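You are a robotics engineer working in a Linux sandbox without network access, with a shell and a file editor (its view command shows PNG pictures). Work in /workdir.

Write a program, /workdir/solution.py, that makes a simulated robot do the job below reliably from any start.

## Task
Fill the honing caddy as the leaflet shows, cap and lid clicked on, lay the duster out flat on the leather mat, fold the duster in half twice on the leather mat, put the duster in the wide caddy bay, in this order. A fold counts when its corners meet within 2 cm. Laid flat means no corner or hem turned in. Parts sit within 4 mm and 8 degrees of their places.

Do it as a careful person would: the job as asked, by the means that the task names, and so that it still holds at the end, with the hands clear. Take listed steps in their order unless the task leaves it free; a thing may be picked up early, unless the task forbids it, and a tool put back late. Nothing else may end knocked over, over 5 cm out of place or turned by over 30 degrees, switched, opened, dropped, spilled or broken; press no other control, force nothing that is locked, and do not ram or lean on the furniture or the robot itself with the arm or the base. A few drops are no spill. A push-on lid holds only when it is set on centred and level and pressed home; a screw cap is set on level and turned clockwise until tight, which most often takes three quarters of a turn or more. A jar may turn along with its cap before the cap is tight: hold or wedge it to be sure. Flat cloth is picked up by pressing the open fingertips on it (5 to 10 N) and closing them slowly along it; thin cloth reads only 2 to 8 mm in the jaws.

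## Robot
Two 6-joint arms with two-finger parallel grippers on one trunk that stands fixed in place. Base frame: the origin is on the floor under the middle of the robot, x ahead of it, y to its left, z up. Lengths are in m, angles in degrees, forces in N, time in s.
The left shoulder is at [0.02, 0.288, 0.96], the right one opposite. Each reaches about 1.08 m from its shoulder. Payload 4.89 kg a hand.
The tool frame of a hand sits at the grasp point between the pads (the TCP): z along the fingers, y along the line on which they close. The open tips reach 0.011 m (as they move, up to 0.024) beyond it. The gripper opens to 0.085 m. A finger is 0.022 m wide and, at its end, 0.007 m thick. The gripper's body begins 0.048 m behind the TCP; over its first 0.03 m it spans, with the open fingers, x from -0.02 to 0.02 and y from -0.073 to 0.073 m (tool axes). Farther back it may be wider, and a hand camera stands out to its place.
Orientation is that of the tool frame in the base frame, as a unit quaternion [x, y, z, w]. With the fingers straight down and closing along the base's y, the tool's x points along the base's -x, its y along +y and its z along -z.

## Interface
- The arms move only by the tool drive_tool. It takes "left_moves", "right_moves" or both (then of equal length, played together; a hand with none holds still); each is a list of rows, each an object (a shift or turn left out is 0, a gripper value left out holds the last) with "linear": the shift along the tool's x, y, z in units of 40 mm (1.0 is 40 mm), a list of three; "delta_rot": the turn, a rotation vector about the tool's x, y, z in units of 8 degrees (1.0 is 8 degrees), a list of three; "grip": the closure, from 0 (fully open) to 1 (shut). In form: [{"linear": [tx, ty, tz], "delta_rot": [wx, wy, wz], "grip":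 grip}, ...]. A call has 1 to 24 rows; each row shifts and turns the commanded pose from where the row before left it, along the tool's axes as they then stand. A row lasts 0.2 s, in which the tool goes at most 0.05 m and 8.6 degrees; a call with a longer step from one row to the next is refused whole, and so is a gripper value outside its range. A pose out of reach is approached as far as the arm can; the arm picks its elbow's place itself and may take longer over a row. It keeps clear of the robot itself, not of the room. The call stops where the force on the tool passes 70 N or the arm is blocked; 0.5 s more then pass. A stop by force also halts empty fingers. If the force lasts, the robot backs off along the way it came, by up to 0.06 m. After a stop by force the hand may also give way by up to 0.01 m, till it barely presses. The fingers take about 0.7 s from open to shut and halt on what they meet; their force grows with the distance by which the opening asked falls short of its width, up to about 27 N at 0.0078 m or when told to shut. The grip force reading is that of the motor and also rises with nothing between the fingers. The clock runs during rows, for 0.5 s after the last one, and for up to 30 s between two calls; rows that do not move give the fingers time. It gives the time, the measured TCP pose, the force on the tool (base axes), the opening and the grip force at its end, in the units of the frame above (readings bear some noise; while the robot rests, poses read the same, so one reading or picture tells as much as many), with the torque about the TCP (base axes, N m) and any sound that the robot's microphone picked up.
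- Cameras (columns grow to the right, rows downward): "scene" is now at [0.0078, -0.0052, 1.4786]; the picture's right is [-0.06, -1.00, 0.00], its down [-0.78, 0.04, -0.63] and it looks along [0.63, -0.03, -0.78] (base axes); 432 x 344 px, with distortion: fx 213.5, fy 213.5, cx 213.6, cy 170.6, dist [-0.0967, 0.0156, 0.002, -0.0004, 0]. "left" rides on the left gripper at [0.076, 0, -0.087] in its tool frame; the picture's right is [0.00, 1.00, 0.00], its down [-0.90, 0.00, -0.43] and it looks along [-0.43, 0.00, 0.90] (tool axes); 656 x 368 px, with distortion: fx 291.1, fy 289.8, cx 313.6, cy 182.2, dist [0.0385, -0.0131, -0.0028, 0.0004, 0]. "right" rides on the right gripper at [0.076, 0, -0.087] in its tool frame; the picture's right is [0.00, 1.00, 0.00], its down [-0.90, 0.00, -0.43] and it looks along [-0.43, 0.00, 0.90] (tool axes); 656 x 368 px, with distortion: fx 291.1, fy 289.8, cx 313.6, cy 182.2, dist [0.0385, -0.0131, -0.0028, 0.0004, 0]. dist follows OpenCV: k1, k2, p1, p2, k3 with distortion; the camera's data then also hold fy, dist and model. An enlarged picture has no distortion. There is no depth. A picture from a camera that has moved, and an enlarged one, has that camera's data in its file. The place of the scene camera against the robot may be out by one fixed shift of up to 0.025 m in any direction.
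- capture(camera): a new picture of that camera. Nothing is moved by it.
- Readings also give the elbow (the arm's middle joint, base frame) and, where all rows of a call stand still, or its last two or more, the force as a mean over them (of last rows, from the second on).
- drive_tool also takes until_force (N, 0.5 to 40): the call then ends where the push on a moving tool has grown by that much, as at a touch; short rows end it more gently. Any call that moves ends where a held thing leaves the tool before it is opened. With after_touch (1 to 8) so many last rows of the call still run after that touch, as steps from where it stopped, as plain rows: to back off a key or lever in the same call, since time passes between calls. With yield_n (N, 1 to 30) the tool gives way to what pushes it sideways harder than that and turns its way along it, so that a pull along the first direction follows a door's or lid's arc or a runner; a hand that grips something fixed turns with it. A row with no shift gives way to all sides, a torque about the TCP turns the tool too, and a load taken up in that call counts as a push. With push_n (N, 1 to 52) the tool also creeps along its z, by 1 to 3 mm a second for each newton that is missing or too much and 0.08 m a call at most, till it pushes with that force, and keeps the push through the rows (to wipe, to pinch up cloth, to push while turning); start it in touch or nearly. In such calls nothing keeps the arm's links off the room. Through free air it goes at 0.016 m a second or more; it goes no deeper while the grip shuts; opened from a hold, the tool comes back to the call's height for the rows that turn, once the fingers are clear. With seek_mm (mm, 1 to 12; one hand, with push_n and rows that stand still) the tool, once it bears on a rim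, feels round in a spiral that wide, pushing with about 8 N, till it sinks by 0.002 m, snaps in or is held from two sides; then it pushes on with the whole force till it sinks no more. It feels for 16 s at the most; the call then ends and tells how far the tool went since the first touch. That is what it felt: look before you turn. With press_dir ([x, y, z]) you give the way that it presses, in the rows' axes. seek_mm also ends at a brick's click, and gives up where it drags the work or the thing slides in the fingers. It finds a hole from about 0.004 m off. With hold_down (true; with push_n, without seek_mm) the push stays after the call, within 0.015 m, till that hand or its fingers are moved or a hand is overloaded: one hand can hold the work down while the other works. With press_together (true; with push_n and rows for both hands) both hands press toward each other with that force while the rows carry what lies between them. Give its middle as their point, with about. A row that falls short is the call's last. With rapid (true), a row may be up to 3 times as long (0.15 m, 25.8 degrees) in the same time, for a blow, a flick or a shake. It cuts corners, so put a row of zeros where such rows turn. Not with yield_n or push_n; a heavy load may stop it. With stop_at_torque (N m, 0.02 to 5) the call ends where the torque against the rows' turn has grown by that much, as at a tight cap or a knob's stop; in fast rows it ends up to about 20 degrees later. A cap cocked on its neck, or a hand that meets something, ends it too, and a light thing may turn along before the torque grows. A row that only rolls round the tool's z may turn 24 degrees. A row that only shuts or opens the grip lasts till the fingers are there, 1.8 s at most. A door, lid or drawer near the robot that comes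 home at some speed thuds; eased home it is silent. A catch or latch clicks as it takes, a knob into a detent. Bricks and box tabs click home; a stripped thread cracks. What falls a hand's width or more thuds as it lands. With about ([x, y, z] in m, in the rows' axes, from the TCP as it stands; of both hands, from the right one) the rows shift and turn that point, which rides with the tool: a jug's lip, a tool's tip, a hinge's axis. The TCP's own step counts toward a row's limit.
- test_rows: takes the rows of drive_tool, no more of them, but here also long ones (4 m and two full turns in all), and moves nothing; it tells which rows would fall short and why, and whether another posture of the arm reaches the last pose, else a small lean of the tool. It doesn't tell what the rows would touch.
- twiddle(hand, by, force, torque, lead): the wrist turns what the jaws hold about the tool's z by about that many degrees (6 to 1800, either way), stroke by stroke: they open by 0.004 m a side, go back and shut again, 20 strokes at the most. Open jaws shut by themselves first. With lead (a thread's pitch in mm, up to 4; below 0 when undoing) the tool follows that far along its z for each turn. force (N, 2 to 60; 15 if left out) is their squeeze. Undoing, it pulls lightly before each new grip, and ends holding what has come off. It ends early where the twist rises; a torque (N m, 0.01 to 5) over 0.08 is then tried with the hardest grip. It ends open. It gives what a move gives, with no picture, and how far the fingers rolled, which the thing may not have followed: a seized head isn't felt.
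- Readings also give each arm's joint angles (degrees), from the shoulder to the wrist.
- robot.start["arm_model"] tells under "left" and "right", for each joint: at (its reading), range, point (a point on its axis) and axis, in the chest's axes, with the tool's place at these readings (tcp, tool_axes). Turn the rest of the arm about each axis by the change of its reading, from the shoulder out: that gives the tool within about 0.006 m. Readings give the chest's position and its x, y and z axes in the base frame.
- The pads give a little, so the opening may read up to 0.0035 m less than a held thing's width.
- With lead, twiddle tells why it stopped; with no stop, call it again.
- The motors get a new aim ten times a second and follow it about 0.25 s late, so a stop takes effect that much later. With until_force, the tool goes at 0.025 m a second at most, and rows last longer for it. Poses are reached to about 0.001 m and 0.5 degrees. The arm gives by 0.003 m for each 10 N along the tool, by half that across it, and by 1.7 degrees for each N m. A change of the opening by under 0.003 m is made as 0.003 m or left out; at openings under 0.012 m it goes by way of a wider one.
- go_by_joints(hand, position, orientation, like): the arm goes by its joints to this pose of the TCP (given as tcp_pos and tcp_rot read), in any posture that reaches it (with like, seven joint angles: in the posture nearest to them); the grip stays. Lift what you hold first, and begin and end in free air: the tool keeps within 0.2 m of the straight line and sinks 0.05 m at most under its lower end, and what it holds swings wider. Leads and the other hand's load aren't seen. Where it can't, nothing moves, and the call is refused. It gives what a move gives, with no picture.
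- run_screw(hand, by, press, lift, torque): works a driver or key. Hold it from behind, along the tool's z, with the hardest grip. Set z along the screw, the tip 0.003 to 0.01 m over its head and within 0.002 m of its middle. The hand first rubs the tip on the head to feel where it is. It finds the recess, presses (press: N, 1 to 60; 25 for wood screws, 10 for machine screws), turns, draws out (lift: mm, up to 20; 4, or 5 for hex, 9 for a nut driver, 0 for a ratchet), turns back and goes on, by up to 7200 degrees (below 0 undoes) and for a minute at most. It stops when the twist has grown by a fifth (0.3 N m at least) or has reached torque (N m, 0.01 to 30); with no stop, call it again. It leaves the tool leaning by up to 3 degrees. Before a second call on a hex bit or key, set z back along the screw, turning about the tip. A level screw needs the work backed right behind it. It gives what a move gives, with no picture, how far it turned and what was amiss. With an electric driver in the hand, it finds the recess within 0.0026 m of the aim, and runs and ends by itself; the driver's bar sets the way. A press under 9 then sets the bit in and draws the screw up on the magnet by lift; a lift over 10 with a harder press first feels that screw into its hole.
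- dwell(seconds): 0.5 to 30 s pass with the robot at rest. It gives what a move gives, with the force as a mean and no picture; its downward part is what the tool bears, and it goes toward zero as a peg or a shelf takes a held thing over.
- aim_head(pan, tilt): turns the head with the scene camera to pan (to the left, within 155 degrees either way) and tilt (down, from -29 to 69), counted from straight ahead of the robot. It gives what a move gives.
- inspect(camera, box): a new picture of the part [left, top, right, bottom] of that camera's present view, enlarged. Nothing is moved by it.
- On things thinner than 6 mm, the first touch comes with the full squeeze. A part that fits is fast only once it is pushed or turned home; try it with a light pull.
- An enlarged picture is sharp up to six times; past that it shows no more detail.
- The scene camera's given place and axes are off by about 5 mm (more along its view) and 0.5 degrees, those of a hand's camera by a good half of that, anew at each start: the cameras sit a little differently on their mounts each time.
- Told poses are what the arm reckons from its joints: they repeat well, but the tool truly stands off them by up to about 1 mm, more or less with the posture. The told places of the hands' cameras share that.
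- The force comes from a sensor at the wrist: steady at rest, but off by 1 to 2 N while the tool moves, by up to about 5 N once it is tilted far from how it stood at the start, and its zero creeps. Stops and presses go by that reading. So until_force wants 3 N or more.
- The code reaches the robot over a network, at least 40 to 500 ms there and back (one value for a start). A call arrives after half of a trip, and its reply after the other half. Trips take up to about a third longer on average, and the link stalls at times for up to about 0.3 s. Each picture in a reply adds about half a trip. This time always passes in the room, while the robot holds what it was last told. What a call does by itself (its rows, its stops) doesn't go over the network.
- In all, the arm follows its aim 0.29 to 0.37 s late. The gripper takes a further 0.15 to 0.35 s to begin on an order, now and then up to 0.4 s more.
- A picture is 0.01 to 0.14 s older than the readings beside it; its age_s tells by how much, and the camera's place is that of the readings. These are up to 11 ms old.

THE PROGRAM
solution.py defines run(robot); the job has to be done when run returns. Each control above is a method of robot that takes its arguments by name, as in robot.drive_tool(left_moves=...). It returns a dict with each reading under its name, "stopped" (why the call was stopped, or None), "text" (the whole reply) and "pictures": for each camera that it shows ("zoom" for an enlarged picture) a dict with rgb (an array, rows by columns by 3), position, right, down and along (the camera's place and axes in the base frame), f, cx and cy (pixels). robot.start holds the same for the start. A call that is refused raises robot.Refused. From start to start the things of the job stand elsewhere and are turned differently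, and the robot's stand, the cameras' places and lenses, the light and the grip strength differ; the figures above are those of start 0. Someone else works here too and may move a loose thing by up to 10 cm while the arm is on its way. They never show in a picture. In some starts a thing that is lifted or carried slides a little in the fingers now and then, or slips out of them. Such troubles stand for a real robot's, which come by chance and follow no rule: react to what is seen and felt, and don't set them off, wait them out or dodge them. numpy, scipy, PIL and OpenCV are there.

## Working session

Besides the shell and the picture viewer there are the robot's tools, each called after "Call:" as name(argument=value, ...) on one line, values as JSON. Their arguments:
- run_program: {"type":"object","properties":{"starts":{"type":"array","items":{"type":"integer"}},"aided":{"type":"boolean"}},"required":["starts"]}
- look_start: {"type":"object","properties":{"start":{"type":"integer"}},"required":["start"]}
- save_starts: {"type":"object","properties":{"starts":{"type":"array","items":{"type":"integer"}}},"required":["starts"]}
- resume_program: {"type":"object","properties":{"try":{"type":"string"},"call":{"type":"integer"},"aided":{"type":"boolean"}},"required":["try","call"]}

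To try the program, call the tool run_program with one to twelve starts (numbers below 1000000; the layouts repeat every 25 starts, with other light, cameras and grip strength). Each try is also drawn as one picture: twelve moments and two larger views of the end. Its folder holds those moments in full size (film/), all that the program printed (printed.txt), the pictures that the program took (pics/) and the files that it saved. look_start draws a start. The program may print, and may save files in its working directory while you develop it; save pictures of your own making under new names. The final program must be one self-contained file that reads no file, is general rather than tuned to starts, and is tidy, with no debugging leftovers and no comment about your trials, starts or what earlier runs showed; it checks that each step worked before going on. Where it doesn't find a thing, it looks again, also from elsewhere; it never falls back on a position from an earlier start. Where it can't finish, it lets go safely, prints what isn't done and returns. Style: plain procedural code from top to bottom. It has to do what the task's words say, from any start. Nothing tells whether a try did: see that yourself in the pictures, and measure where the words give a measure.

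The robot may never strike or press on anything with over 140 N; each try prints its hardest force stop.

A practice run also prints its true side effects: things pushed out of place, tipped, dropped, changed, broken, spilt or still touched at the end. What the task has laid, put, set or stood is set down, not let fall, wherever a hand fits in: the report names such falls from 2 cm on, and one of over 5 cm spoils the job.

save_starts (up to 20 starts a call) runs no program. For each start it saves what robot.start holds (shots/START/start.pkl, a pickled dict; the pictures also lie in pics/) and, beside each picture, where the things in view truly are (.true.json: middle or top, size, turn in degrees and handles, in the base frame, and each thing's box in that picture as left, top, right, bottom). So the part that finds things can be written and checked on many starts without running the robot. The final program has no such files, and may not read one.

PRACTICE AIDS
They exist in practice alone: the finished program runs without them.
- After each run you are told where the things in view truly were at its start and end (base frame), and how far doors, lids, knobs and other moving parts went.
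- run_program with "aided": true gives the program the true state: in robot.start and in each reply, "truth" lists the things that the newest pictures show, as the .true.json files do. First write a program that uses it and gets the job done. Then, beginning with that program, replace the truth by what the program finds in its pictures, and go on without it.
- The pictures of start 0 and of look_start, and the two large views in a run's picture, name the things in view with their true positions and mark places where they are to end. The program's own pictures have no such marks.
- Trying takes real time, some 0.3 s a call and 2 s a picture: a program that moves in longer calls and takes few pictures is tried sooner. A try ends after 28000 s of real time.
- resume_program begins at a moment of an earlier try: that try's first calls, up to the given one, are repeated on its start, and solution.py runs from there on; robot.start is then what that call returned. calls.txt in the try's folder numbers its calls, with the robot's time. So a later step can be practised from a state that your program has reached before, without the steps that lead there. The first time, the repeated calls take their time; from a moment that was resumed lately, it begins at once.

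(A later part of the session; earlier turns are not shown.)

```bash
cd /workdir; cat src/j_cloth_see.py src/k_cloth.py dev/hook.py dev/clothlib.py dev/cloth2.py; cat tools/lg.sh tools/pic.py tools/top.py tools/data.py
```

```text
# ---------------------------------------------------------------- seeing the duster (places count from the mat's middle)

SIDE = 0.24
MAT_HALF, MAT_THICK = 0.153, 0.003


def flat(points, height=0.0):
    points = np.asarray(points, float)[..., :2]
    return np.concatenate([points, np.full_like(points[..., :1], height)], -1)


def leftward(way):
    return np.cross(UP, flat(way))


def cloth_map(job, views, middle, level):
    """The duster as seen from straight above, a pixel to the millimetre, or None."""
    origin = flat(middle, level) - [0.28, 0.28, 0]
    grid = apply(job["bench"], origin + flat(np.dstack(np.meshgrid(*[np.arange(560) / 1000] * 2))))
    pixels = [project(view, grid) for view in views]
    clear = np.array([sample(clear_area(view), at) > 0.99 for view, at in zip(views, pixels)])
    yellow = np.array([sample(cloth_patch(view).astype(np.float32), at) > 0.5 for view, at in zip(views, pixels)])
    area = np.all(yellow | ~clear, axis=0) & np.any(yellow & clear, axis=0)
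    if area.sum() < 4000:
        return None
    rim = max(cv2.findContours(area.astype(np.uint8), cv2.RETR_EXTERNAL, cv2.CHAIN_APPROX_NONE)[0], key=len)[:, 0]
    whole = ndimage.binary_erosion(clear.any(0), iterations=3)[rim[:, 1], rim[:, 0]].all()
    rim = ndimage.gaussian_filter1d(rim.astype(float), 1.2, axis=0, mode="wrap")
    marks = np.concatenate([[0], np.cumsum(norm(np.diff(rim, axis=0)))])
    rim = np.column_stack([np.interp(np.arange(marks[-1]), marks, column) for column in rim.T])
    shade = np.array([np.log(sample(view["rgb"], at).mean(2) + 4) for view, at in zip(views, pixels)])
    return {"origin": origin, "area": area, "raised": np.any(yellow & clear, axis=0) & ~area, "shade": shade,
            "rim": origin + flat(rim) / 1000, "whole": whole}


def see_cloth(job, around, level=MAT_THICK):
    """Looks at the duster, which should lie within these points, from two sides; None if it isn't found."""
    bench = job["bench"]
    travel(job, "left", REST["left"], opening=0.085)
    for middle, half in (((around.min(0) + around.max(0)) / 2, np.ptp(around, axis=0) / 2 + 0.03),
                         ((0, -0.15, 0), (0.3, 0.26, 0)), ((0.1, -0.05, 0), (0.35, 0.3, 0))):
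        points = apply(bench, box_corners(flat(middle, 0.01), flat(half, 0.01)))
        views = [go_and_look(job, "right", points, 0.27 + half[1], bench[:3, :3] @ (slant, 0.15, -1)) for slant in (-0.2, 0.2)]
        cloth = cloth_map(job, [view for view in views if view], middle, level) if any(views) else None
        if cloth and cloth["whole"]:
            note_heap(job, next(filter(None, views)))
            return cloth
    return None


def near(cloth, point, reach):
    rows, columns = np.ogrid[:560, :560]
    x, y = 1000 * (point - cloth["origin"])[:2]
    return np.hypot(columns - x, rows - y) < 1000 * reach


def creases(cloth):
    """How sharply the brightness changes at each place inside the duster."""
    slopes = [ndimage.gaussian_gradient_magnitude(shade, 1.3) for shade in cloth["shade"]]
    return np.mean(slopes, axis=0) * ndimage.binary_erosion(cloth["area"], iterations=5)


def cloth_corners(cloth):
    """The points of the outline that may be true corners, in their order round it, each with its two hems."""
    rim, found, lines = cloth["rim"], [], creases(cloth)
    before, after = unit(np.roll(rim, 9, 0) - rim), unit(np.roll(rim, -9, 0) - rim)
    sharp = np.where(np.cross(before, after)[:, 2] > 0, (before * after).sum(1), -1)
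    for k in np.flatnonzero((sharp == ndimage.maximum_filter1d(sharp, 31, mode="wrap")) & (sharp > -0.8)):
        sides = [rim[(k + way * np.arange(4, 30)) % len(rim)] for way in (-1, 1)]
        hems = [unit(side[-5:].mean(0) - side[:5].mean(0)) for side in sides]
        angle = bearing(hems[1]) - bearing(hems[0])
        bend = max(np.std(side @ leftward(hem)) for side, hem in zip(sides, hems))
        tip = rim[k] - 0.002 * unit(hems[0] + hems[1])
        blunt = np.degrees(np.arccos(sharp[k])) - 100
        marks = [abs(angle % 360 - 88) / 15, bend / 0.0008, max(0, blunt) / 10,
                 cloth["raised"][near(cloth, tip, 0.025)].sum() / 120, lines[near(cloth, tip, 0.04)].sum() / 15]
        found.append({"tip": tip, "hems": hems, "doubt": float(norm(marks)), "marks": marks})
    return found


def cloth_square(cloth):
    """The four corners of a duster that lies more or less foursquare, by their order along and across the bench."""
    angle = wrap(cv2.minAreaRect((1000 * cloth["rim"][:, :2]).astype(np.float32))[2], 90)
    return np.array([[cloth["rim"][np.argmax(cloth["rim"] @ turn(UP, angle) @ (u, v, 0))] for v in (-1, 1)] for u in (-1, 1)])


def hem_from(cloth, tip, way):
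    """A point of the outline a quarter of a side from a corner, and the way that it runs there."""
    rim = cloth["rim"]
    stretch = rim[(np.argmin(norm(rim - tip)) + way * np.arange(15, 100)) % len(rim)]
    hem = unit(stretch[-30:].mean(0) - stretch[:30].mean(0))
    return stretch.mean(0) + (SIDE / 4 - (stretch.mean(0) - tip) @ hem) * hem, hem


# ---------------------------------------------------------------- handling the duster

ALONG, BACK = np.eye(3)[:2]
HANDS = {"right": 1, "left": -1}
PINCH_OPENING, PINCH_INSET = 0.066, 0.013
STILL = {"linear": [0, 0, 0]}


def on_top(point, height=0.0):
    """The point at this height above the mat or the bare bench, whichever is there."""
    return flat(point, height + MAT_THICK * (np.abs(point[:2]).max() < MAT_HALF))


def hand_at(job, place, camera_side, pointing=0.0):
    """The tool pose with the shut fingertips at this place, and the fingers pointing down and so much aside."""
    return job["bench"] @ pose(place, tool_axes(pointing - UP, camera_side)) @ pose(-tip_reach(0) * UP)


def fingertips(job, hand):
    return apply(inverse(job["bench"]) @ tcp(job, hand), tip_reach(0) * UP)


def abreast(job, stops, spacing):
    """Paths of both hands side by side, through stops: their middle, the way from left to right, their lean."""
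    splay = {"left": 0, "right": np.clip(5 * (0.2 - spacing), 0, 0.5)}
    return {hand: [hand_at(job, middle + side * spacing / 2 * across, side * across, lean * leftward(across) - splay[hand] * across)
                   for middle, across, lean in stops] for hand, side in HANDS.items()}


def rise(job, hands, by, **options):
    return drive(job, {hand: [shifted(tcp(job, hand), by * UP)] for hand in hands}, **options)


def wrench(job, hand):
    return np.array([force(job, hand), job["now"][hand + "_ft_torque"]]) @ tcp(job, hand)[:3, :3]


def touch_down(job, poses, opening):
    """Sets the fingertips on the cloth; gives what each wrist read just before, or None if it couldn't get there."""
    poses = {hand: T @ pose((tip_reach(0) - tip_reach(opening)) * UP) for hand, T in poses.items()}
    if not all(travel(job, hand, shifted(T, 0.07 * UP), opening, ignore=["duster"], rest=0) for hand, T in poses.items()):
        return None
    drive(job, {hand: [shifted(T, 0.015 * UP)] for hand, T in poses.items()}, step=0.02, rest=2)
    free = {hand: wrench(job, hand) for hand in poses}
    drive(job, {hand: [T] for hand, T in poses.items()}, step=0.005, until_force=4)
    return free


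def pinch(job, poses):
    """Presses both open fingertips evenly on the cloth and gathers it; gives the least thickness that a hand holds."""
    free = touch_down(job, poses, PINCH_OPENING)
    if free is None:
        return 0.0
    off_middle = dict.fromkeys(poses, 0.0)
    for _ in range(5):
        rows = {hand + "_moves": [{"delta_rot": [-3 * off, 0, 0]}, STILL, STILL, STILL] for hand, off in off_middle.items()}
        note(job, job["robot"].drive_tool(**rows, push_n=8))
        for hand in poses:
            push, torque = wrench(job, hand) - free[hand]
            off_middle[hand] = float(np.clip((torque[0] + tip_reach(PINCH_OPENING) * push[1]) / min(push[2], -4), -0.04, 0.04))
        if max(map(abs, off_middle.values())) < 0.012:
            break
    rows = [{"grip": closure(opening)} for opening in np.linspace(PINCH_OPENING, 0, 11)[1:]] + [STILL] * 2
    note(job, job["robot"].drive_tool(**{hand + "_moves": rows for hand in poses}, push_n=8))
    rise(job, poses, 0.008, step=0.004, rest=1)
    return min(gap(job, hand) for hand in poses)


def unpinch(job, hands, opening=0.03):
    """Opens leaning fingers upward and upright ones to both sides, and draws them off the cloth."""
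    poses = {hand: tcp(job, hand) for hand in hands}
    poses = {hand: T @ pose([0, opening / 2 * np.clip(3 * T[2, 1], -1, 1), 0]) for hand, T in poses.items()}
    drive(job, {hand: [T] for hand, T in poses.items()}, step=opening / 4, openings=dict.fromkeys(hands, opening), rest=2)
    away = {hand: -0.05 * flat(T[:3, 2]) for hand, T in poses.items()}
    drive(job, {hand: [shifted(T, away[hand] + 0.005 * UP), shifted(T, away[hand] + 0.06 * UP)] for hand, T in poses.items()}, step=0.015)


def pull(job, strokes):
    """Draws the cloth along under the shut fingertips; a stroke is where it starts and ends, and the camera's side."""
    ends = {hand: [hand_at(job, on_top(place), camera_side, 0.2 * (ALONG if hand == "left" else BACK)) for place in (start, end)]
            for hand, (start, end, camera_side) in strokes.items()}
    if touch_down(job, {hand: shifted(first, 0.001 * UP) for hand, (first, _) in ends.items()}, 0.0) is None:
        return False
    drive(job, {hand: [tcp(job, hand)] * 4 + [shifted(tcp(job, hand), flat(last[:3, 3] - first[:3, 3]))]
                for hand, (first, last) in ends.items()}, step=0.01, push_n=5)
    rise(job, strokes, 0.06, step=0.02)
    return True


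def lay(job, holds, toward):
    """Takes the duster up by both side hems, stretches it and trails it out on the mat along the bench, either way."""
    if pinch(job, {hand: hand_at(job, on_top(place), camera_side) for hand, (place, camera_side) in holds.items()}) < 0.0014:
        unpinch(job, holds)
        return False
    left, right = fingertips(job, "left"), fingertips(job, "right")
    top = (0.21 * UP - 0.02 * BACK, -BACK, 0.7)
    drive(job, abreast(job, [(flat((left + right) / 2, 0.16), unit(flat(right - left)), 0.3), top], norm(right - left) - 0.01), step=0.03, rest=1)
    drive(job, abreast(job, [top], SIDE - 0.015), step=0.002, until_force=3)
    spacing = norm(fingertips(job, "right") - fingertips(job, "left")) - 0.004
    far = 0.5 if toward > 0 else 1.0
    stops = [(-0.17, 0.18, far), (-0.16, 0.15, far), (-0.05, 0.07, far / 2), (0.005, 0.05, 0), (-0.03, 0.008, 0)]
    drive(job, abreast(job, [top] + [(flat(toward * ahead * ALONG, height), -BACK, lean) for ahead, height, lean in stops], spacing), step=0.025)
    unpinch(job, holds)
    return True


def smooth(job, square, toward, reach=0.125):
    """Pulls the two corners at one end of the duster to their places on the mat."""
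    strokes = {}
    for (hand, side), tip in zip(HANDS.items(), square[int(toward > 0)]):
        inset = 0.016 * unit(square.mean((0, 1)) - tip)
        strokes[hand] = (tip + inset, toward * reach * ALONG - side * (SIDE / 2 + 0.002) * BACK + inset, -side * BACK)
    return pull(job, strokes)


def fold_once(job, square):
    """Pinches up the middle line at both side hems and lays the two halves down on one another."""
    right, left = square.mean(0)
    middle, across, spacing = (left + right) / 2, unit(right - left), norm(right - left) - 2 * PINCH_INSET
    if pinch(job, {hand: path[0] for hand, path in abreast(job, [(middle, across, 0)], spacing).items()}) < 0.0014:
        unpinch(job, HANDS)
        return False
    stops = [(flat(middle, 0.08), across, 0.1), (flat(0.07 * ALONG, 0.105), -BACK, 0.3),
             (flat(0.01 * ALONG, 0.045), -BACK, 0.8), (flat(-0.04 * ALONG, 0.012), -BACK, 1.1)]
    drive(job, abreast(job, stops, spacing - 0.002), step=0.015)
    unpinch(job, HANDS)
    return True


# ---- development hooks
import pickle, time, sys, traceback
np.set_printoptions(suppress=True, precision=1, linewidth=200)
_t0 = time.time(); _depth = [0]; _R = []
def log(*a):
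    with open('log.txt', 'a') as f: print('#%d' % (_R[0].n if _R else 0), ' ' * _depth[0] + ' '.join(str(x) for x in a), file=f)
def mm(v): return (np.array(v) * 1000).round(1)
class Spy:
    def __init__(self, robot):
        self.r = robot; self.start = robot.start; self.Refused = robot.Refused; self.truth = {}; self.n = 0; self.see(robot.start); _R[:] = [self]
        if len(self.start.get('pictures') or {}) < 3:
            self.start = dict(robot.dwell(seconds=0.5)); self.start['pictures'] = {c: robot.capture(camera=c)['pictures'][c] for c in ('scene', 'left', 'right')}
    def see(self, reply):
        for t in reply.get('truth') or []: self.truth[t['name']] = t
    def __getattr__(self, name):
        def call(**k):
            self.n += 1
            r = getattr(self.r, name)(**k); self.see(r)
            extra = [l for l in r['text'].split('\n') if l and not l.startswith(('time', 'left_', 'right_', 'chest', 'head', 'left joints', 'right joints', 'taken')) and 'times; it has' not in l]
            extra = ' | '.join(extra).replace("the force on the tool changed by as much as was asked; the commanded pose now lies on the row's line, as far along as the tool got", 'touch').replace('; the commanded pose is now the measured one', '')[:250]
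            if name != 'inspect':
                hs = [h for h in ('left', 'right') if h + '_moves' in k]
                log('.', r.get('time'), {a: b for a, b in k.items() if 'moves' not in a and b}, *['%s%d %s F%s g%.1f' % (h[0], len(k[h + '_moves']), mm(r[h + '_tcp_pos']), np.array(r[h + '_contact_force']), 1000 * r[h + '_finger_gap']) for h in hs], ('!! ' + extra) if extra else '')
            return r
        return call
_look = look
def look(job, camera, points=None, margin=1.1):
    v = _look(job, camera, points, margin)
    r = job['robot']; v['n'] = r.n
    with open('views.pkl', 'ab') as f:
        pickle.dump(dict({k: x for k, x in v.items() if k in ('camera', 'f', 'centre', 'told', 'pose', 'hands', 'n', 'paint')}, truth=dict(r.truth), by=[sys._getframe(k).f_code.co_name for k in (1, 2)],
                         job={k: (dict(x) if isinstance(x, dict) else x) for k, x in job.items() if k not in ('robot', 'now', 'heard')}, now={k: x for k, x in job['now'].items() if k not in ('pictures', 'truth', 'arm_model')}), f)
    return v
def traced(name, show=None):
    if name not in globals(): return
    f = globals()[name]
    def g(*a, **k):
        if show is None: log('>', name, *[x for x in a if isinstance(x, str)])
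        _depth[0] += 1; t = time.process_time()
        try: r = f(*a, **k)
        finally: _depth[0] -= 1
        try: log('<', name, show(r, *a, **k) if show else (r if isinstance(r, (bool, np.bool_, str, type(None))) else 'ok'), '(%.0fs cpu)' % (time.process_time() - t) if time.process_time() - t > 2 else '')
        except Exception as e: log('< show failed', name, repr(e))
        return r
    globals()[name] = g
def _tl(T): j = solve_arm('right', T, 0); return '%d/b%d/r%d' % (np.degrees(np.arccos(-T[2, 2].clip(-1, 1))) + .5, j[2], j[5])
def _d(A, B): return '%s %s' % (mm(B[:3, 3] - A[:3, 3]), A[:3, :3] @ turn_between(A, B))
for _n in ('seat_part', 'take', 'insert', 'press_on', 'set_down', 'swing_caddy', 'fetch_early', 'survey', 'find_bench', 'get_to_know', 'find_caddy', 'put_aside', 'check_seat', 'check_caddy', 'lay_out', 'fold', 'stow', 'spread'): traced(_n)
traced('plan_step', lambda r, *a: r[0] and '%s cost %.1f %s -> %s' % (r[1], r[0]['cost'], _tl(r[0]['from'] @ r[0]['grasp']), _tl(r[0]['to'] @ r[0]['grasp'])))
_NAMES = {'brush': 'brass wire brush', 'bottle': 'honing oil bottle', 'pot': 'polishing paste pot', 'cap': 'nozzle cap', 'lid': 'paste pot lid', 'caddy': 'honing caddy', 'mat': 'leather mat'}
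def _off(job, name, T):
    t = job['robot'].truth.get(_NAMES.get(name, name))
    return 'TRUE off %s tilt %s' % (mm(t['centre'] - apply(T, SHAPES[name]['middle'])), t['tilt']) if t else ''
traced('held_as_seen', lambda r, job, view, name, held: _d(held, r) + _off(job, name, tcp(job, 'right') @ held))
_has = held_as_seen
def held_as_seen(job, view, name, held):
    with open('held.pkl', 'ab') as f: pickle.dump((view['n'], name, held), f)
    return _has(job, view, name, held)
traced('caddy_by_dots', lambda r, job, view, c, *a: '%d dots %s' % (r[1], _d(c @ pose(DOTS.mean(0)), r[0] @ pose(DOTS.mean(0)))))
traced('calibrate', lambda r, *a: '%s z %.1f' % (_d(np.eye(4), r[0]), r[1][2, 3] * 1000))
traced('find_parts', lambda r, job, *a: 'missing %s' % [n for n in SEATS if n not in job['things']])
_fit = fit
def fit(job, views, name, T, *a, **k):
    r = _fit(job, views, name, T, *a, **k); by = sys._getframe(1).f_code.co_name
    if by not in ('search', 'find_parts'): log('fit', by, name, _d(T, r[0]), 'match %.2f seen %.2f' % r[1:])
    return r
_travel = travel
def travel(*a, **k):
    r = _travel(*a, **k)
    if not r: log('!! travel failed', a[1], mm(a[2][:3, 3]))
    return r
_run = run
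def run(robot):
    robot = Spy(robot)
    try: (globals().get('experiment') or _run)(robot)
    except Exception: print(traceback.format_exc()[-700:]); log(traceback.format_exc())
    print('calls', robot.n, 'real', round(time.time() - _t0), 'cpu', round(time.process_time()))

U, V = np.eye(3)[:2]
def own(job): return apply(inverse(job['bench']), job['robot'].truth['duster']['own_corners'])
def state(job, tag=''):
    if 'duster' not in job['robot'].truth: return
    d = job['robot'].truth['duster']; c = own(job)
    log('CLOTH', tag, str(mm(c).round().astype(int).tolist()).replace(' ', ''), 'sides', mm(norm(c - np.roll(c, -1, 0))).round().astype(int), d['lies_open'], 'top', mm(d['top_z'] - .743), 'real', round(time.time() - _t0))
def jaws(job, hand): return look(job, hand, apply(tcp(job, hand), box_corners((0, 0, .01), (.02, .07, .03))))
def resumed(robot):
    job = new_job(robot); job.update(pickle.loads(SNAP)); return job
def after(name, then):
    f = globals()[name]
    def g(*a, **k):
        r = f(*a, **k); then(r, *a); return r
    globals()[name] = g
def before(name, first):
    f = globals()[name]
    def g(*a, **k):
        first(*a); return f(*a, **k)
    globals()[name] = g
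after('see_cloth', lambda r, job, *a: state(job, 'area %.2f' % (r['area'].sum() / 57600) if r else 'NOT SEEN'))
after('pinch', lambda r, job, poses, *a: (log('PINCH', *['%s %.1f' % (h[0], 1000 * gap(job, h)) for h in poses]), jaws(job, 'right')))
before('unpinch', lambda job, *a: (jaws(job, 'right'), state(job, 'down')))
for _n in ('lay', 'smooth', 'fold_once', 'fold_again', 'toss'): traced(_n)
MAT_AREA = np.array([(-.14, -.14, 0), (.14, .14, 0)])
def experiment(robot):
    job = new_job(robot); get_to_know(job); print('caddy', fill_caddy(job))
    around = np.array([(-.21, -.37, 0), (.16, -.13, 0)])
    cloth = see_cloth(job, around, .001); c = own(job)
    tip = min((k['tip'] for k in cloth_corners(cloth)), key=lambda t: norm(flat(t - c[0])))
    out = unit(tip - cloth['rim'].mean(0)); end = tip + .09 * out; end[1] = min(end[1], -.175); end[0] = min(end[0], .14)
    pull(job, {'right': (tip - .014 * out, end, U)})
    cloth = see_cloth(job, around, .001); c = own(job); holds = {}
    for hand, k in (('right', 0), ('left', 3)):
        tip = min((k['tip'] for k in cloth_corners(cloth)), key=lambda t: norm(flat(t - c[k])))
        place, hem = min((hem_from(cloth, tip, way) for way in (1, -1)), key=lambda h: h[1] @ (c[3 - k] - c[k]))
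        cam = HANDS[hand] * leftward(hem); holds[hand] = (place - PINCH_INSET * cam, cam)
    if not lay(job, holds, 1): see_cloth(job, around); return
    cloth = see_cloth(job, MAT_AREA); smooth(job, cloth_square(cloth), 1, .135)
    cloth = see_cloth(job, MAT_AREA)
    if cloth['area'].sum() < .96 * 57600: smooth(job, cloth_square(cloth), -1); cloth = see_cloth(job, MAT_AREA)
    if cloth['area'].sum() > .93 * 57600: fold_once(job, cloth_square(cloth)); see_cloth(job, MAT_AREA)
#!/bin/bash
for r in "$@"; do echo "== $r"; grep -E -v '^#[0-9]* +\. [^!]*$' /workdir/runs/$r/log.txt | grep -v ': touch$' | cut -c1-${W:-170}; done
import sys; sys.path.insert(0,'/workdir/tools')
from data import *
# pic.py cols height run sel... ; sel = call number or name of the calling function
os.system("rm -f /workdir/pics/m1.png"); ims=[]; c,H=int(sys.argv[1]),int(sys.argv[2]); W=H*16//9+2
for a in sys.argv[3:]:
    if a[0]=='0' and '_' in a or 'start' in a: vs=load('/workdir/runs/'+a); run=a; continue
    for v in vs:
        if str(v['n']) in a.split(',') or set(a.split(','))&set(v['by']) or a=='all':
            im=v['rgb'][:,:,::-1]; im=cv2.resize(im,(int(im.shape[1]*H/im.shape[0]),H),interpolation=cv2.INTER_AREA); im=np.pad(im,((0,0),(0,W-im.shape[1]),(0,0)))
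            cv2.putText(im,'%s #%d'%(run[4:],v['n']),(3,13),0,.45,(255,255,255),1); ims.append(im)
while len(ims)%c: ims.append(0*ims[0])
cv2.imwrite('/workdir/pics/m1.png',np.vstack([np.hstack(ims[k:k+c]) for k in range(0,len(ims),c)]))
import sys; sys.path.insert(0,'/workdir/tools')
from data import *
globals().update(lib())
# top.py cols px_per_mm run sel...  rectified views of the mat, u right, v up
os.system("rm -f /workdir/pics/m1.png"); ims=[]; c,k=int(sys.argv[1]),float(sys.argv[2]); box=[float(x) for x in os.environ.get('BOX','-170,170,-170,170').split(',')]
for a in sys.argv[3:]:
    if 'start' in a: vs=load('/workdir/runs/'+a); run=a; continue
    for v in vs:
        if str(v['n']) in a.split(',') or set(a.split(','))&set(v['by']):
            B=v['job']['bench']; g=flat(np.dstack(np.meshgrid(np.arange(box[0],box[1],1/k),np.arange(box[3],box[2],-1/k)))/1000,.004)
            im=sample(v['rgb'].astype(np.float32),project(v,apply(B,g)))[:,:,::-1]; im=np.clip(im*215/np.percentile(im[...,2],97),0,255).astype(np.uint8).copy()
            if 'duster' in v['truth']:
              for j,p in enumerate(apply(inverse(B),v['truth']['duster']['own_corners'])*1000): cv2.circle(im,(int((p[0]-box[0])*k),int((box[3]-p[1])*k)),4,[(0,0,255),(255,0,0),(0,255,0),(255,255,255)][j],1)
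            cv2.putText(im,'%s #%d %s'%(run[4:],v['n'],v['truth'].get('duster',{}).get('lies_open','')),(3,13),0,.45,(255,255,255),1); ims.append(im)
while len(ims)%c: ims.append(0*ims[0])
cv2.imwrite('/workdir/pics/m1.png',np.vstack([np.hstack(ims[k:k+c]) for k in range(0,len(ims),c)]))
import glob,pickle,cv2,numpy as np,sys,os
def lib(pattern='src/[a-y]_*.py'):
    g={}
    for f in sorted(glob.glob('/workdir/'+pattern)): exec(compile(open(f).read(),f,'exec'),g)
    return g
def load(run):
    vs=[]
    with open(run+'/views.pkl','rb') as f:
        while True:
            try: vs.append(pickle.load(f))
            except EOFError: break
    fs=sorted(glob.glob(run+'/pics/*zoom.png'),key=lambda p:int(os.path.basename(p).split('_')[0]))
    fs=fs[-len(vs):] if len(fs)>len(vs) else fs
    for v,p in zip(vs,fs): v['rgb']=cv2.imread(p)[:,:,::-1].copy(); v['file']=p
    return vs
RUNS=['/workdir/runs/014_start%d'%s for s in (3,4,7,8,9,10,11,13,17,19,21,24)]
OLD=['/workdir/runs/011_start%d'%s for s in (1,2,5,6)]
np.set_printoptions(suppress=True,precision=3,linewidth=170)
```

```bash
cd /workdir; W=200 tools/lg.sh 023_start31 | grep -v -E 'fit |dots|held_as' | head -90
```

```text
== 023_start31
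#0 > get_to_know
#0  > find_bench
#2  < find_bench True 
#2  > survey
#11  < survey ok 
#11  > find_caddy
#11  < find_caddy True 
#17  < calibrate [ 0.8  3.9 -1.9] [-0.2 -0.   0.2] z 739.4 
#17  < find_parts missing [] (6s cpu)
#17 < get_to_know True (8s cpu)
#17 > seat_part coarse bench stone
#17  < plan_step True cost 2.2 30/b78/r59 -> 30/b45/r39 
#17  > take coarse bench stone
#23  < take ok 
#25  > insert coarse bench stone
#29  < insert False 
#32  > insert coarse bench stone
#36  < insert False 
#39  > insert coarse bench stone
#44  < insert False 
#46  > set_down coarse bench stone
#48  < set_down True 
#52  < plan_step True cost 2.2 30/b78/r59 -> 30/b45/r39 
#52  > take coarse bench stone
#58  < take ok 
#60  > insert coarse bench stone
#64  < insert True 
#68 < seat_part True 
#68 > seat_part medium bench stone
#68  < plan_step True cost 2.3 22/b94/r58 -> 22/b48/r38 
#68  > take medium bench stone
#74  < take ok 
#76  > insert medium bench stone
#80  < insert True 
#84 < seat_part True 
#84 > seat_part fine bench stone
#84  < plan_step True cost 1.6 12/b52/r34 -> 12/b47/r36 
#84  > take fine bench stone
#90  < take ok 
#92  > insert fine bench stone
#98  < insert False 
#101  > insert fine bench stone
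#105  < insert False 
#108  > insert fine bench stone
#112  < insert False 
#114  > set_down fine bench stone
#116  < set_down False 
#120  < plan_step True cost 1.6 12/b52/r34 -> 12/b47/r36 
#120  > take fine bench stone
#122  < take None 
#122  > survey
#131  < survey ok 
#131  > find_caddy
#131  < find_caddy True 
#131  < find_parts missing [] (5s cpu)
#131  < plan_step True cost 1.6 12/b52/r33 -> 12/b51/r34 
#131  > take fine bench stone
#137  < take ok 
#139  > insert fine bench stone
#141  < insert True 
#145 < seat_part True (7s cpu)
#145 > fetch_early pot
#145  > take pot
#151  < take ok 
#153  > set_down pot
#155  < set_down True 
#159 < fetch_early None 
#159 > fetch_early bottle
#159  > take bottle
#165  < take ok 
#167  > set_down bottle
#169  < set_down True 
#173 < fetch_early None 
#173 > seat_part fine slip stone
#173  < plan_step True cost 2.7 38/b73/r33 -> 52/b47/r33 
#173  > take fine slip stone
#179  < take ok 
#181  > insert fine slip stone
#183  < insert True 
#187 < seat_part True 
#187 > seat_part medium slip stone
#187  < plan_step True cost 3.3 38/b104/r36 -> 52/b54/r-144 
#187  > take medium slip stone
#193  < take ok 
#196  > insert medium slip stone
#200  < insert True 
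#204 < seat_part True 
#204 > seat_part coarse slip stone
#204  < plan_step True cost 1.6 45/b92/r11 -> 45/b60/r-140 
```

```bash
cd /workdir; python tools/top.py 4 1.2 023_start27 see_cloth 023_start30 see_cloth 023_start35 see_cloth; for s in 26 27 30 31 35 37; do echo == $s; grep -E 'CLOTH|PINCH|travel failed' runs/023_start$s/log.txt | cut -c1-190; done
```

```text
== 26
#250 CLOTH area 0.39 [[21,-230,3],[5,-285,1],[-188,-323,1],[-87,-152,4]] sides [ 57 197 198 133] 0.4 top 58.0 real 679
#260 CLOTH area 0.46 [[120,-208,1],[48,-280,0],[-139,-326,5],[-85,-147,7]] sides [102 192 188 214] 0.47 top 32.0 real 710
#270  PINCH r 42.7 l 46.3
#275  CLOTH down [[116,-232,1],[60,-280,1],[-128,-318,2],[-84,-152,4]] sides [ 74 191 172 216] 0.44 top 33.0 real 786
#286 CLOTH area 0.42 [[116,-232,1],[60,-280,1],[-128,-318,2],[-84,-152,4]] sides [ 74 191 172 216] 0.44 top 33.0 real 801
#288  !! travel failed left [ 579.7 -175.3  834.5]
#289 !! travel failed left [ 330.  360. 1030.]
#297 CLOTH area 0.42 [[116,-232,1],[60,-280,1],[-128,-318,2],[-84,-152,4]] sides [ 74 191 172 216] 0.44 top 33.0 real 818
#312 CLOTH area 0.42 [[116,-232,1],[60,-280,1],[-132,-309,1],[-83,-149,5]] sides [ 73 195 168 216] 0.44 top 32.0 real 849
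== 27
#202 CLOTH area 0.32 [[56,-208,13],[40,-278,9],[-144,-303,0],[-31,-176,0]] sides [ 72 186 170  94] 0.35 top 52.0 real 602
#212 CLOTH area 0.48 [[151,-180,8],[99,-260,12],[-92,-306,0],[-41,-153,0]] sides [ 95 197 161 194] 0.49 top 35.0 real 643
#221  PINCH r 3.2 l 2.5
#226  CLOTH down [[-12,-129,8],[-29,-107,3],[-111,53,3],[14,97,3]] sides [ 29 180 132 227] 0.26 top 43.0 real 812
#233 CLOTH area 0.27 [[-3,-122,13],[-29,-109,6],[-111,53,3],[23,96,4]] sides [ 29 182 140 220] 0.29 top 46.0 real 832
#244 CLOTH area 0.57 [[133,-120,12],[23,-98,20],[-111,53,3],[82,100,3]] sides [112 203 199 227] 0.56 top 35.0 real 874
#255 CLOTH area 0.66 [[122,-117,12],[-56,-101,4],[-123,115,3],[83,100,3]] sides [179 226 206 220] 0.65 top 24.0 real 912
== 30
#249  !! travel failed right [ 954.9 -203.6  912.4]
#285 CLOTH area 0.34 [[17,-213,11],[10,-277,0],[-178,-341,0],[-106,-186,0]] sides [ 65 200 171 126] 0.35 top 41.0 real 720
#295 CLOTH area 0.51 [[106,-183,1],[46,-269,0],[-123,-371,-1],[-121,-154,0]] sides [105 198 217 229] 0.53 top 33.0 real 747
#303  PINCH r 2.9 l 1.9
#308  CLOTH down [[4,-132,5],[-58,-104,3],[-118,92,4],[12,92,10]] sides [ 67 205 130 224] 0.37 top 41.0 real 883
#315 CLOTH area 0.39 [[7,-132,3],[-58,-104,3],[-118,92,4],[14,90,3]] sides [ 71 205 132 222] 0.39 top 41.0 real 904
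#326 CLOTH area 0.60 [[130,-122,12],[-58,-106,3],[-118,92,4],[19,86,5]] sides [188 206 137 235] 0.58 top 32.0 real 938
#337 CLOTH area 0.73 [[84,-140,8],[-122,-106,3],[-120,113,4],[19,86,3]] sides [208 220 142 235] 0.7 top 29.0 real 971
== 31
#333  !! travel failed right [ 635.  -275.7  802.6]
#352 CLOTH area 0.45 [[50,-228,11],[36,-282,2],[-158,-317,2],[-117,-163,2]] sides [ 57 197 160 179] 0.46 top 45.0 real 892
#362 CLOTH area 0.52 [[147,-200,2],[109,-262,2],[-83,-318,2],[-71,-154,2]] sides [ 72 200 165 223] 0.53 top 37.0 real 919
#371  PINCH r 3.6 l 2.3
#376  CLOTH down [[14,-123,5],[-29,-108,6],[-108,32,5],[-2,93,5]] sides [ 46 160 122 217] 0.28 top 52.0 real 1123
#383 CLOTH area 0.30 [[17,-125,5],[-29,-110,5],[-107,33,5],[4,85,5]] sides [ 48 162 123 210] 0.3 top 49.0 real 1156
#394 CLOTH area 0.45 [[131,-117,5],[-34,-122,10],[-107,33,5],[16,77,7]] sides [165 171 130 226] 0.47 top 34.0 real 1212
#405 CLOTH area 0.57 [[102,-111,5],[-113,-113,5],[-112,42,5],[16,77,6]] sides [215 155 132 207] 0.56 top 33.0 real 1258
== 35
#244  !! travel failed right [ 963.8 -196.5  911.4]
#275  !! travel failed right [ 961.6 -196.5  912.7]
#423 CLOTH area 0.46 [[22,-240,13],[-10,-297,9],[-210,-331,0],[-144,-144,3]] sides [ 65 202 198 192] 0.47 top 45.0 real 1023
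#433 CLOTH area 0.57 [[122,-237,0],[55,-301,12],[-133,-359,2],[-81,-131,4]] sides [ 94 197 234 228] 0.57 top 28.0 real 1064
#443  PINCH r 3.4 l 1.9
#448  CLOTH down [[14,-125,3],[-32,-107,23],[-127,50,5],[-5,78,3]] sides [ 53 184 125 204] 0.31 top 31.0 real 1264
#455 CLOTH area 0.35 [[23,-120,3],[-52,-100,20],[-127,50,5],[-5,78,3]] sides [ 79 168 125 200] 0.35 top 37.0 real 1292
#466 CLOTH area 0.62 [[130,-123,3],[-45,-110,21],[-118,62,6],[30,79,5]] sides [176 188 150 226] 0.6 top 31.0 real 1349
#477 CLOTH area 0.80 [[110,-145,3],[-134,-124,3],[-119,79,7],[30,79,3]] sides [245 203 149 238] 0.76 top 27.0 real 1394
== 37
#181 CLOTH area 0.35 [[29,-241,7],[14,-294,5],[-194,-350,1],[-75,-197,1]] sides [ 56 215 194 114] 0.38 top 49.0 real 531
#191 CLOTH area 0.51 [[125,-213,1],[80,-269,5],[-107,-376,0],[-82,-155,1]] sides [ 72 216 223 215] 0.51 top 38.0 real 574
#201  PINCH r 3.6 l 2.0
#206  CLOTH down [[5,-107,4],[-28,-97,24],[-123,58,9],[-2,90,4]] sides [ 39 183 125 197] 0.29 top 48.0 real 765
#213 CLOTH area 0.30 [[4,-109,4],[-31,-99,21],[-122,59,9],[0,82,4]] sides [ 40 183 125 192] 0.3 top 47.0 real 789
#220 !! travel failed left [ 330.  360. 1030.]
#223 !! travel failed right [ 599.8  133.3 1079.5]
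#224 !! travel failed right [ 599.8  133.3 1079.5]
#225 !! travel failed right [ 599.8  133.3 1079.5]
#226 !! travel failed right [ 599.8  133.3 1079.5]
#228 CLOTH area 0.41 [[126,-118,4],[6,-100,4],[-123,58,7],[7,63,4]] sides [122 204 130 218] 0.42 top 40.0 real 831
#239 CLOTH area 0.35 [[56,-140,4],[-46,-101,4],[-123,80,5],[2,36,4]] sides [108 197 133 183] 0.36 top 38.0 real 876
```

View /workdir/pics/m1.png

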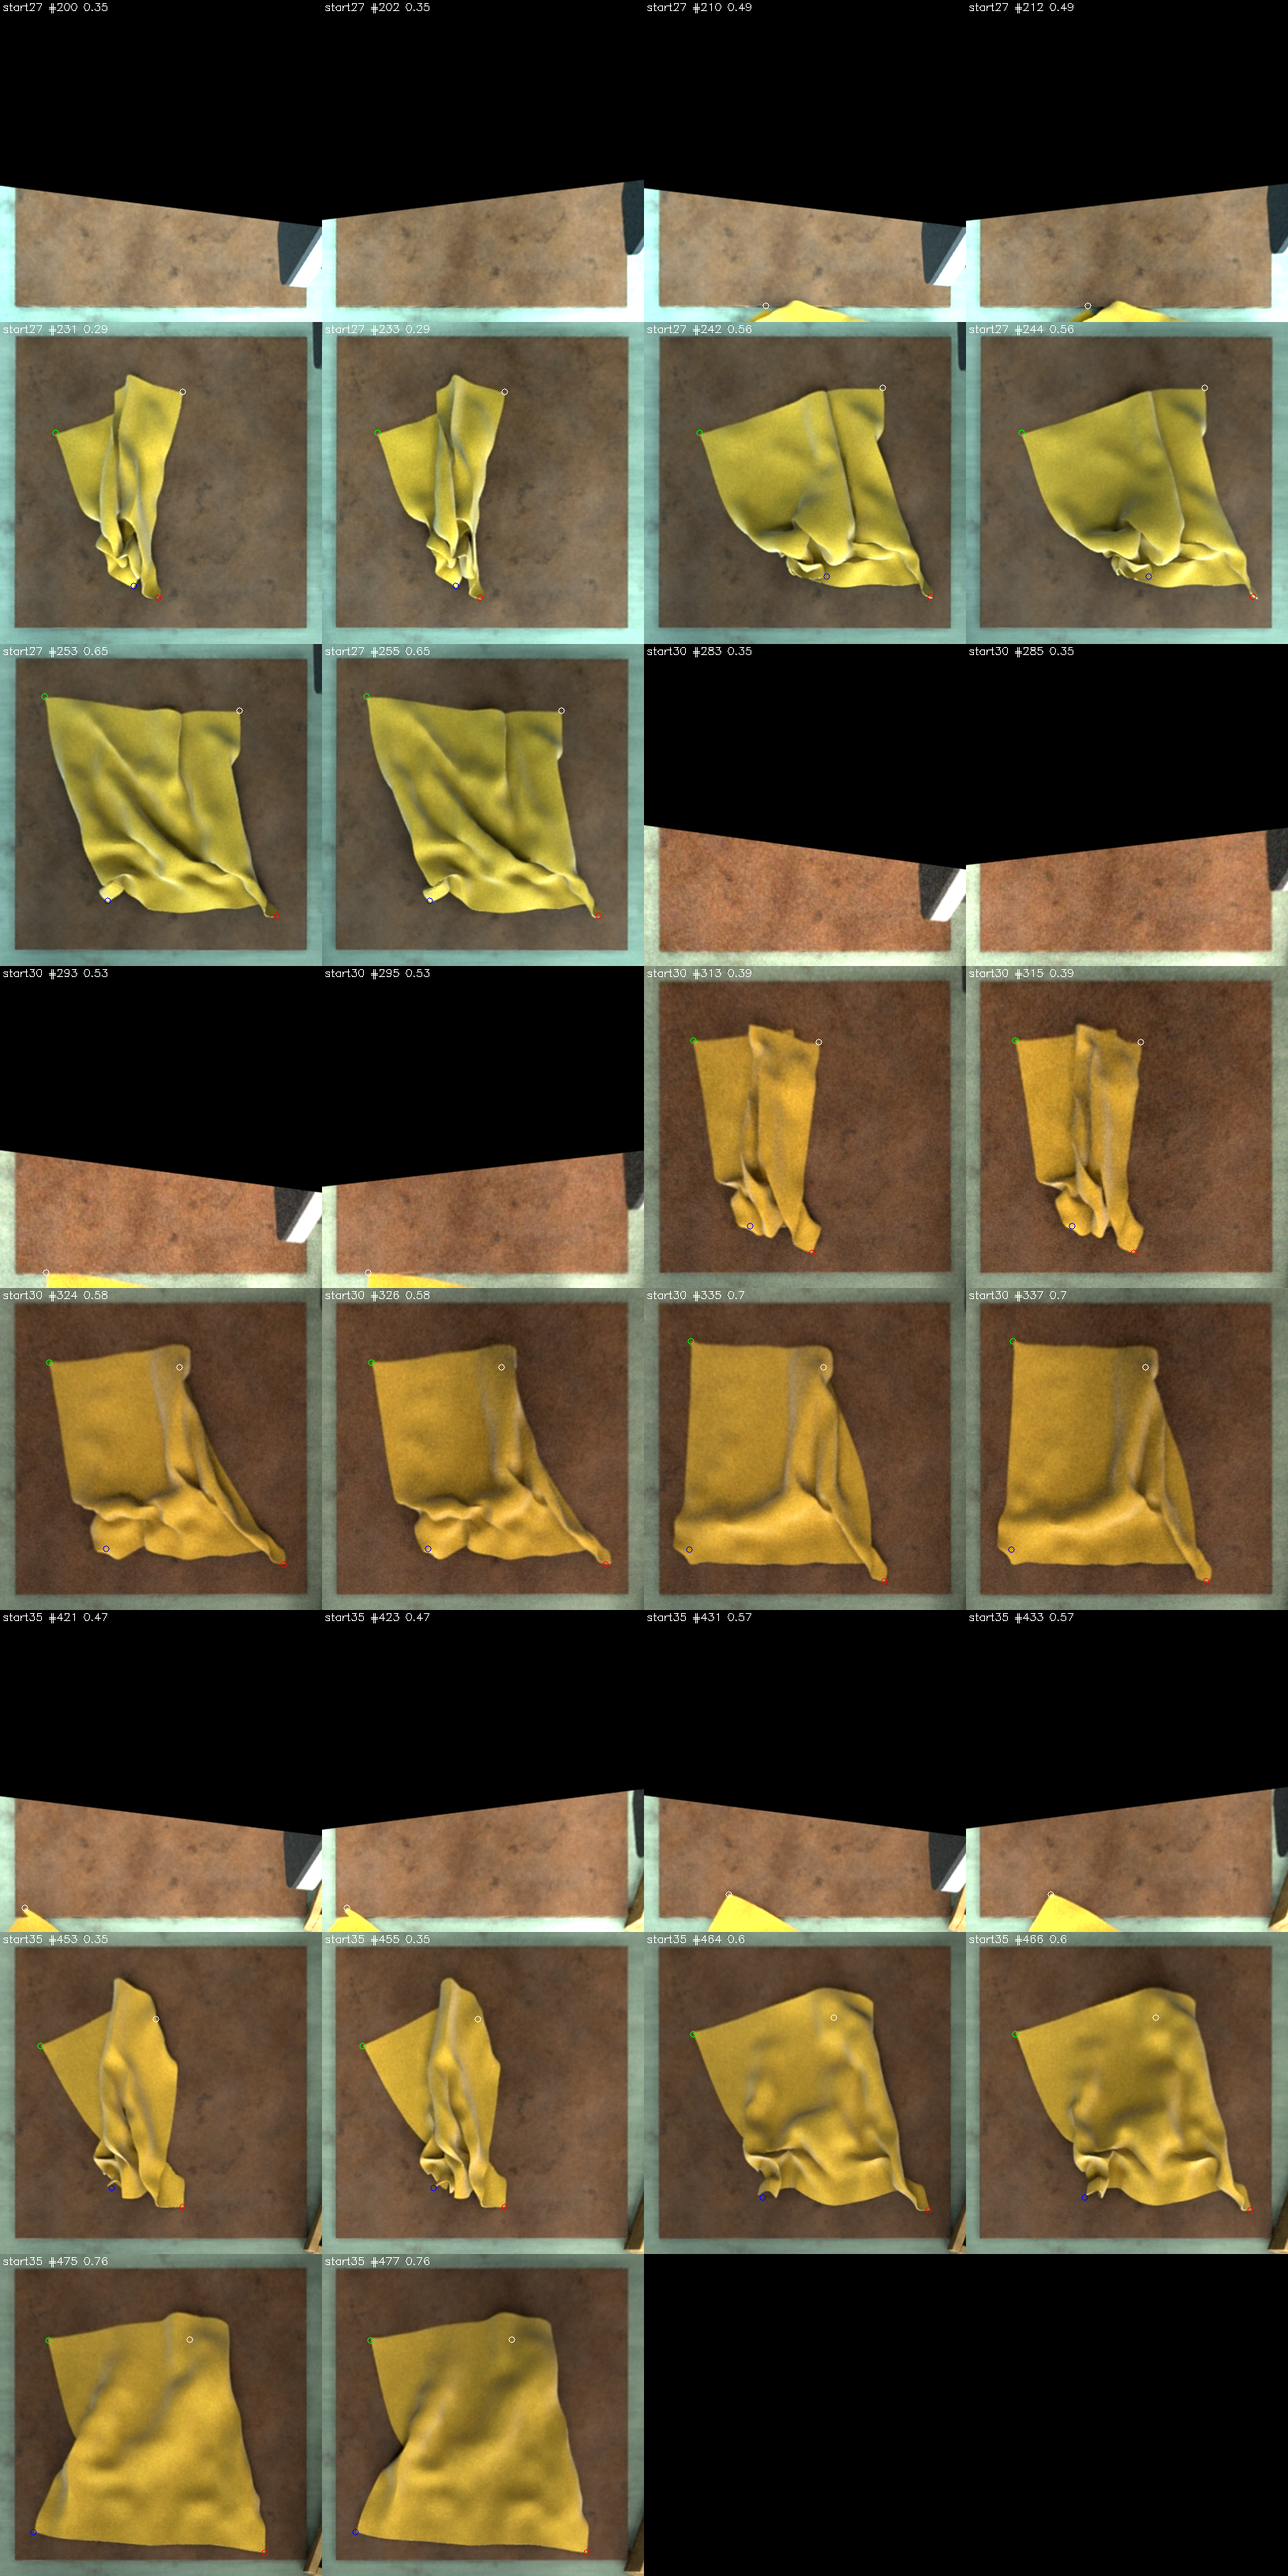

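```bash
cd /workdir; sed -n '1,200p' runs/023_start31/log.txt | grep -E '^#(1[7-9]|[2-6][0-9]) ' | cut -c1-200
```

```text
#17  < calibrate [ 0.8  3.9 -1.9] [-0.2 -0.   0.2] z 739.4 
#17  fit get_to_know mat [5. 5. 0.] [ 0.   0.  -0.3] match 1.00 seen 1.53
#17  < find_parts missing [] (6s cpu)
#17 < get_to_know True (8s cpu)
#17 > seat_part coarse bench stone
#17  < plan_step True cost 2.2 30/b78/r59 -> 30/b45/r39 
#17  > take coarse bench stone
#18   . 32.3 {'rapid': True} r7 [ 844.6 -383.9  851.2] F[-0.1  0.4  0.7] g26.1 
#20   . 33.9 {} r1 [ 847.4 -386.4  840.8] F[-0.4  0.6  0.4] g26.1 
#21   . 37.0 {'until_force': 5} r11 [ 847.6 -386.   789.4] F[-0.5  0.   0.6] g26.1 
#22   . 38.6 {} r2 [ 847.6 -386.   789.5] F[-0.5  0.   0.9] g13.9 
#23   . 40.3 {} r4 [ 847.6 -386.2  839.4] F[-0.6  0.1 -1.7] g13.9 
#23  < take ok 
#24  . 42.4 {} r6 [ 989.6 -345.3  835.2] F[-0.3 -0.6 -1.2] g13.9 
#25   fit held_as_seen coarse bench stone [-1.2  1.3 -1.1] [-0.2  0.1 -0. ] match 0.98 seen 0.66
#25   fit held_as_seen coarse bench stone [-1.2  1.2 -1.6] [-0.9 -0.8 -0.1] match 1.00 seen 0.62
#25  < held_as_seen [0. 0. 0.] [0. 0. 0.]TRUE off [-2.8  3.1  0.9] tilt 1 
#25  < caddy_by_dots 4 dots [-0.   0.1 -0.2] [ 0.   0.  -0.1] 
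#25  > insert coarse bench stone
#26   . 44.1 {} r2 [ 989.8 -344.4  824.2] F[-0.4  0.  -1.1] g13.9 
#27   . 45.2 {} r1 [ 990.  -344.7  822.3] F[-0.3  0.1 -1.2] g13.9 
#28   . 46.2 {} r1 [ 990.1 -344.7  824.2] F[-0.2 -0.1 -1.2] g13.9 
#29   . 47.9 {'until_force': 4} r12 [ 990.4 -344.8  819.4] F[-0.5  0.4  0.3] g13.9 !! stopped in row 5 (right hand): touch
#29  < insert False 
#30  . 49.3 {} r3 [ 989.6 -344.7  830.7] F[-0.3 -0.4 -2. ] g13.9 
#31  . 50.8 {} r3 [ 990.  -344.8  835.8] F[-0.1 -0.2 -2.1] g13.9 
#32   fit held_as_seen coarse bench stone [-1.3  1.2 -1.3] [-0.1  0.  -0. ] match 0.95 seen 0.66
#32   fit held_as_seen coarse bench stone [-1.3  1.1 -1.9] [-0.9 -0.7 -0. ] match 1.00 seen 0.62
#32  < held_as_seen [0. 0. 0.] [0. 0. 0.]TRUE off [-3.2  2.5  0.3] tilt 1 
#32  < caddy_by_dots 4 dots [-0.1  0.3 -0.1] [0. 0. 0.] 
#32  > insert coarse bench stone
#33   . 52.6 {} r2 [ 989.5 -344.3  823.3] F[-0.6  0.2 -0.6] g13.9 
#34   . 53.7 {} r1 [ 990.5 -344.1  823.5] F[-0.5  0.  -1.2] g13.9 
#35   . 54.8 {} r1 [ 989.3 -345.   822.7] F[ 0.2  0.2 -0.9] g13.9 
#36   . 56.2 {'until_force': 4} r11 [ 989.6 -345.1  819.1] F[ 0.3 -0.1  0.7] g13.9 !! stopped in row 4 (right hand): touch
#36  < insert False 
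#37  . 57.7 {} r3 [ 989.3 -345.1  831. ] F[-0.1  0.1 -1.8] g13.9 
#38  . 59.1 {} r3 [ 990.  -344.5  835.7] F[-0.1  0.2 -1.7] g13.9 
#39   fit held_as_seen coarse bench stone [-1.1  1.2 -1.3] [-0.1  0.   0. ] match 0.86 seen 0.66
#39   fit held_as_seen coarse bench stone [-1.1  1.  -2.1] [-1.1 -1.  -0. ] match 1.00 seen 0.62
#39  < held_as_seen [0. 0. 0.] [0. 0. 0.]TRUE off [-2.9  3.2  0.4] tilt 1 
#39  < caddy_by_dots 4 dots [ 0.2 -0.2 -0. ] [ 0.  0. -0.] 
#39  > insert coarse bench stone
#40   . 60.9 {} r2 [ 989.9 -344.7  823.3] F[-0.3 -0.4 -1.2] g13.9 
#41   . 62.0 {} r1 [ 990.  -344.7  823.1] F[-0.3 -0.1 -1.4] g13.9 
#42   . 63.5 {'until_force': 4} r11 [ 990.2 -344.7  819. ] F[-0.1 -0.8  0.6] g13.9 !! stopped in row 5 (right hand): touch
#43   . 64.7 {} r1 [ 990.1 -344.6  821.6] F[ 0.2 -0.3 -1.2] g13.9 
#44   . 66.1 {'until_force': 4} r11 [ 990.1 -344.6  819.1] F[ 0.3 -0.4  0.7] g13.9 !! stopped in row 3 (right hand): touch
#44  < insert False 
#45  . 67.5 {} r3 [ 990.1 -344.9  831. ] F[-0.4 -0.2 -1.5] g13.9 
#46  . 69.9 {} r7 [ 845.3 -383.6  827.7] F[-1.1  0.2 -1.3] g13.9 
#46  > set_down coarse bench stone
#47   . 71.2 {} r2 [ 845.2 -383.7  810. ] F[-0.8  0.3 -0.6] g13.9 
#48   . 74.0 {'until_force': 3} r10 [ 845.2 -384.   789.4] F[-0.4  0.1  0.8] g13.9 !! stopped in row 10 (right hand): touch
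#48  < set_down True 
#49  . 75.0 {} r1 [ 845.2 -384.1  789.9] F[-0.4 -0.1 -0.9] g13.9 
#50  . 76.8 {} r2 [ 845.2 -384.1  790.2] F[-0.5  0.   0.5] g19.1 
#51  . 78.9 {} r6 [ 844.9 -384.   849.7] F[-0.6  0.3 -0.5] g19.1 
#52  fit carry coarse bench stone [ 1.1 -1.2 -3.6] [ 0.  -0.2  0.5] match 0.95 seen 0.91
#52  < plan_step True cost 2.2 30/b78/r59 -> 30/b45/r39 
#52  > take coarse bench stone
#53   . 80.8 {'rapid': True} r3 [ 844.9 -383.9  850.7] F[-0.6  0.7 -0.4] g26.4 
#55   . 82.4 {} r1 [ 846.  -383.   840.1] F[-0.5  0.1  0.4] g26.4 
#56   . 85.2 {'until_force': 5} r10 [ 844.9 -382.8  791. ] F[-0.5  0.8  0.3] g26.4 
#57   . 87.1 {} r2 [ 844.8 -382.8  790.9] F[-0.7  0.7  0.5] g13.9 
#58   . 88.7 {} r4 [ 845.1 -383.3  840.7] F[-0.8  0.4 -2. ] g13.9 
#58  < take ok 
#59  . 90.8 {} r6 [ 989.1 -344.2  836.7] F[-0.7 -0.2 -1.8] g13.9 
#60   fit held_as_seen coarse bench stone [-0.6  0.9 -1. ] [-0.1 -0.  -0. ] match 1.00 seen 0.66
#60   fit held_as_seen coarse bench stone [ 0.1  0.1 -1.8] [-1.1 -1.1 -0.1] match 1.00 seen 0.64
#60  < held_as_seen [0. 0. 0.] [0. 0. 0.]TRUE off [-1.2  1.9  0.8] tilt 1 
#60  < caddy_by_dots 4 dots [ 0.1 -0.  -0.1] [0. 0. 0.] 
#60  > insert coarse bench stone
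#61   . 92.5 {} r2 [ 990.6 -344.3  825. ] F[-0.2  0.5 -0.7] g13.9 
#62   . 93.5 {} r1 [ 989.5 -344.2  824.1] F[ 0.6  0.4 -1.1] g13.9 
#63   . 94.5 {} r1 [ 990.3 -345.5  823.6] F[ 0.   0.1 -1.5] g13.9 
#64   . 97.9 {'until_force': 4} r11 [ 990.6 -345.5  799.2] F[ 0.5 -0.3  0.5] g13.9 !! stopped in row 11 (right hand): touch
#64  < insert True 
#65  . 98.9 {} r1 [ 990.6 -345.5  799.5] F[ 0.1 -0.1 -0.8] g13.9 
#66  . 100.5 {} r2 [ 990.6 -345.6  799.7] F[-0.1 -0.3  0.1] g19.1 
#67  . 102.4 {} r5 [ 991.  -345.2  860.2] F[-0.3  0.4 -0.5] g19.1 
#68  fit carry coarse bench stone [ 0.1 -0.8 -1.2] [-0.  -0.1  0.1] match 1.00 seen 0.83
#68  < caddy_by_dots 4 dots [0.  0.1 0.1] [0. 0. 0.] 
#68 < seat_part True 
#68 > seat_part medium bench stone
#68  < plan_step True cost 2.3 22/b94/r58 -> 22/b48/r38 
#68  > take medium bench stone
#69   . 105.0 {'rapid': True} r6 [ 740.3 -271.3  850.6] F[0.  0.5 0.3] g26.4 
```

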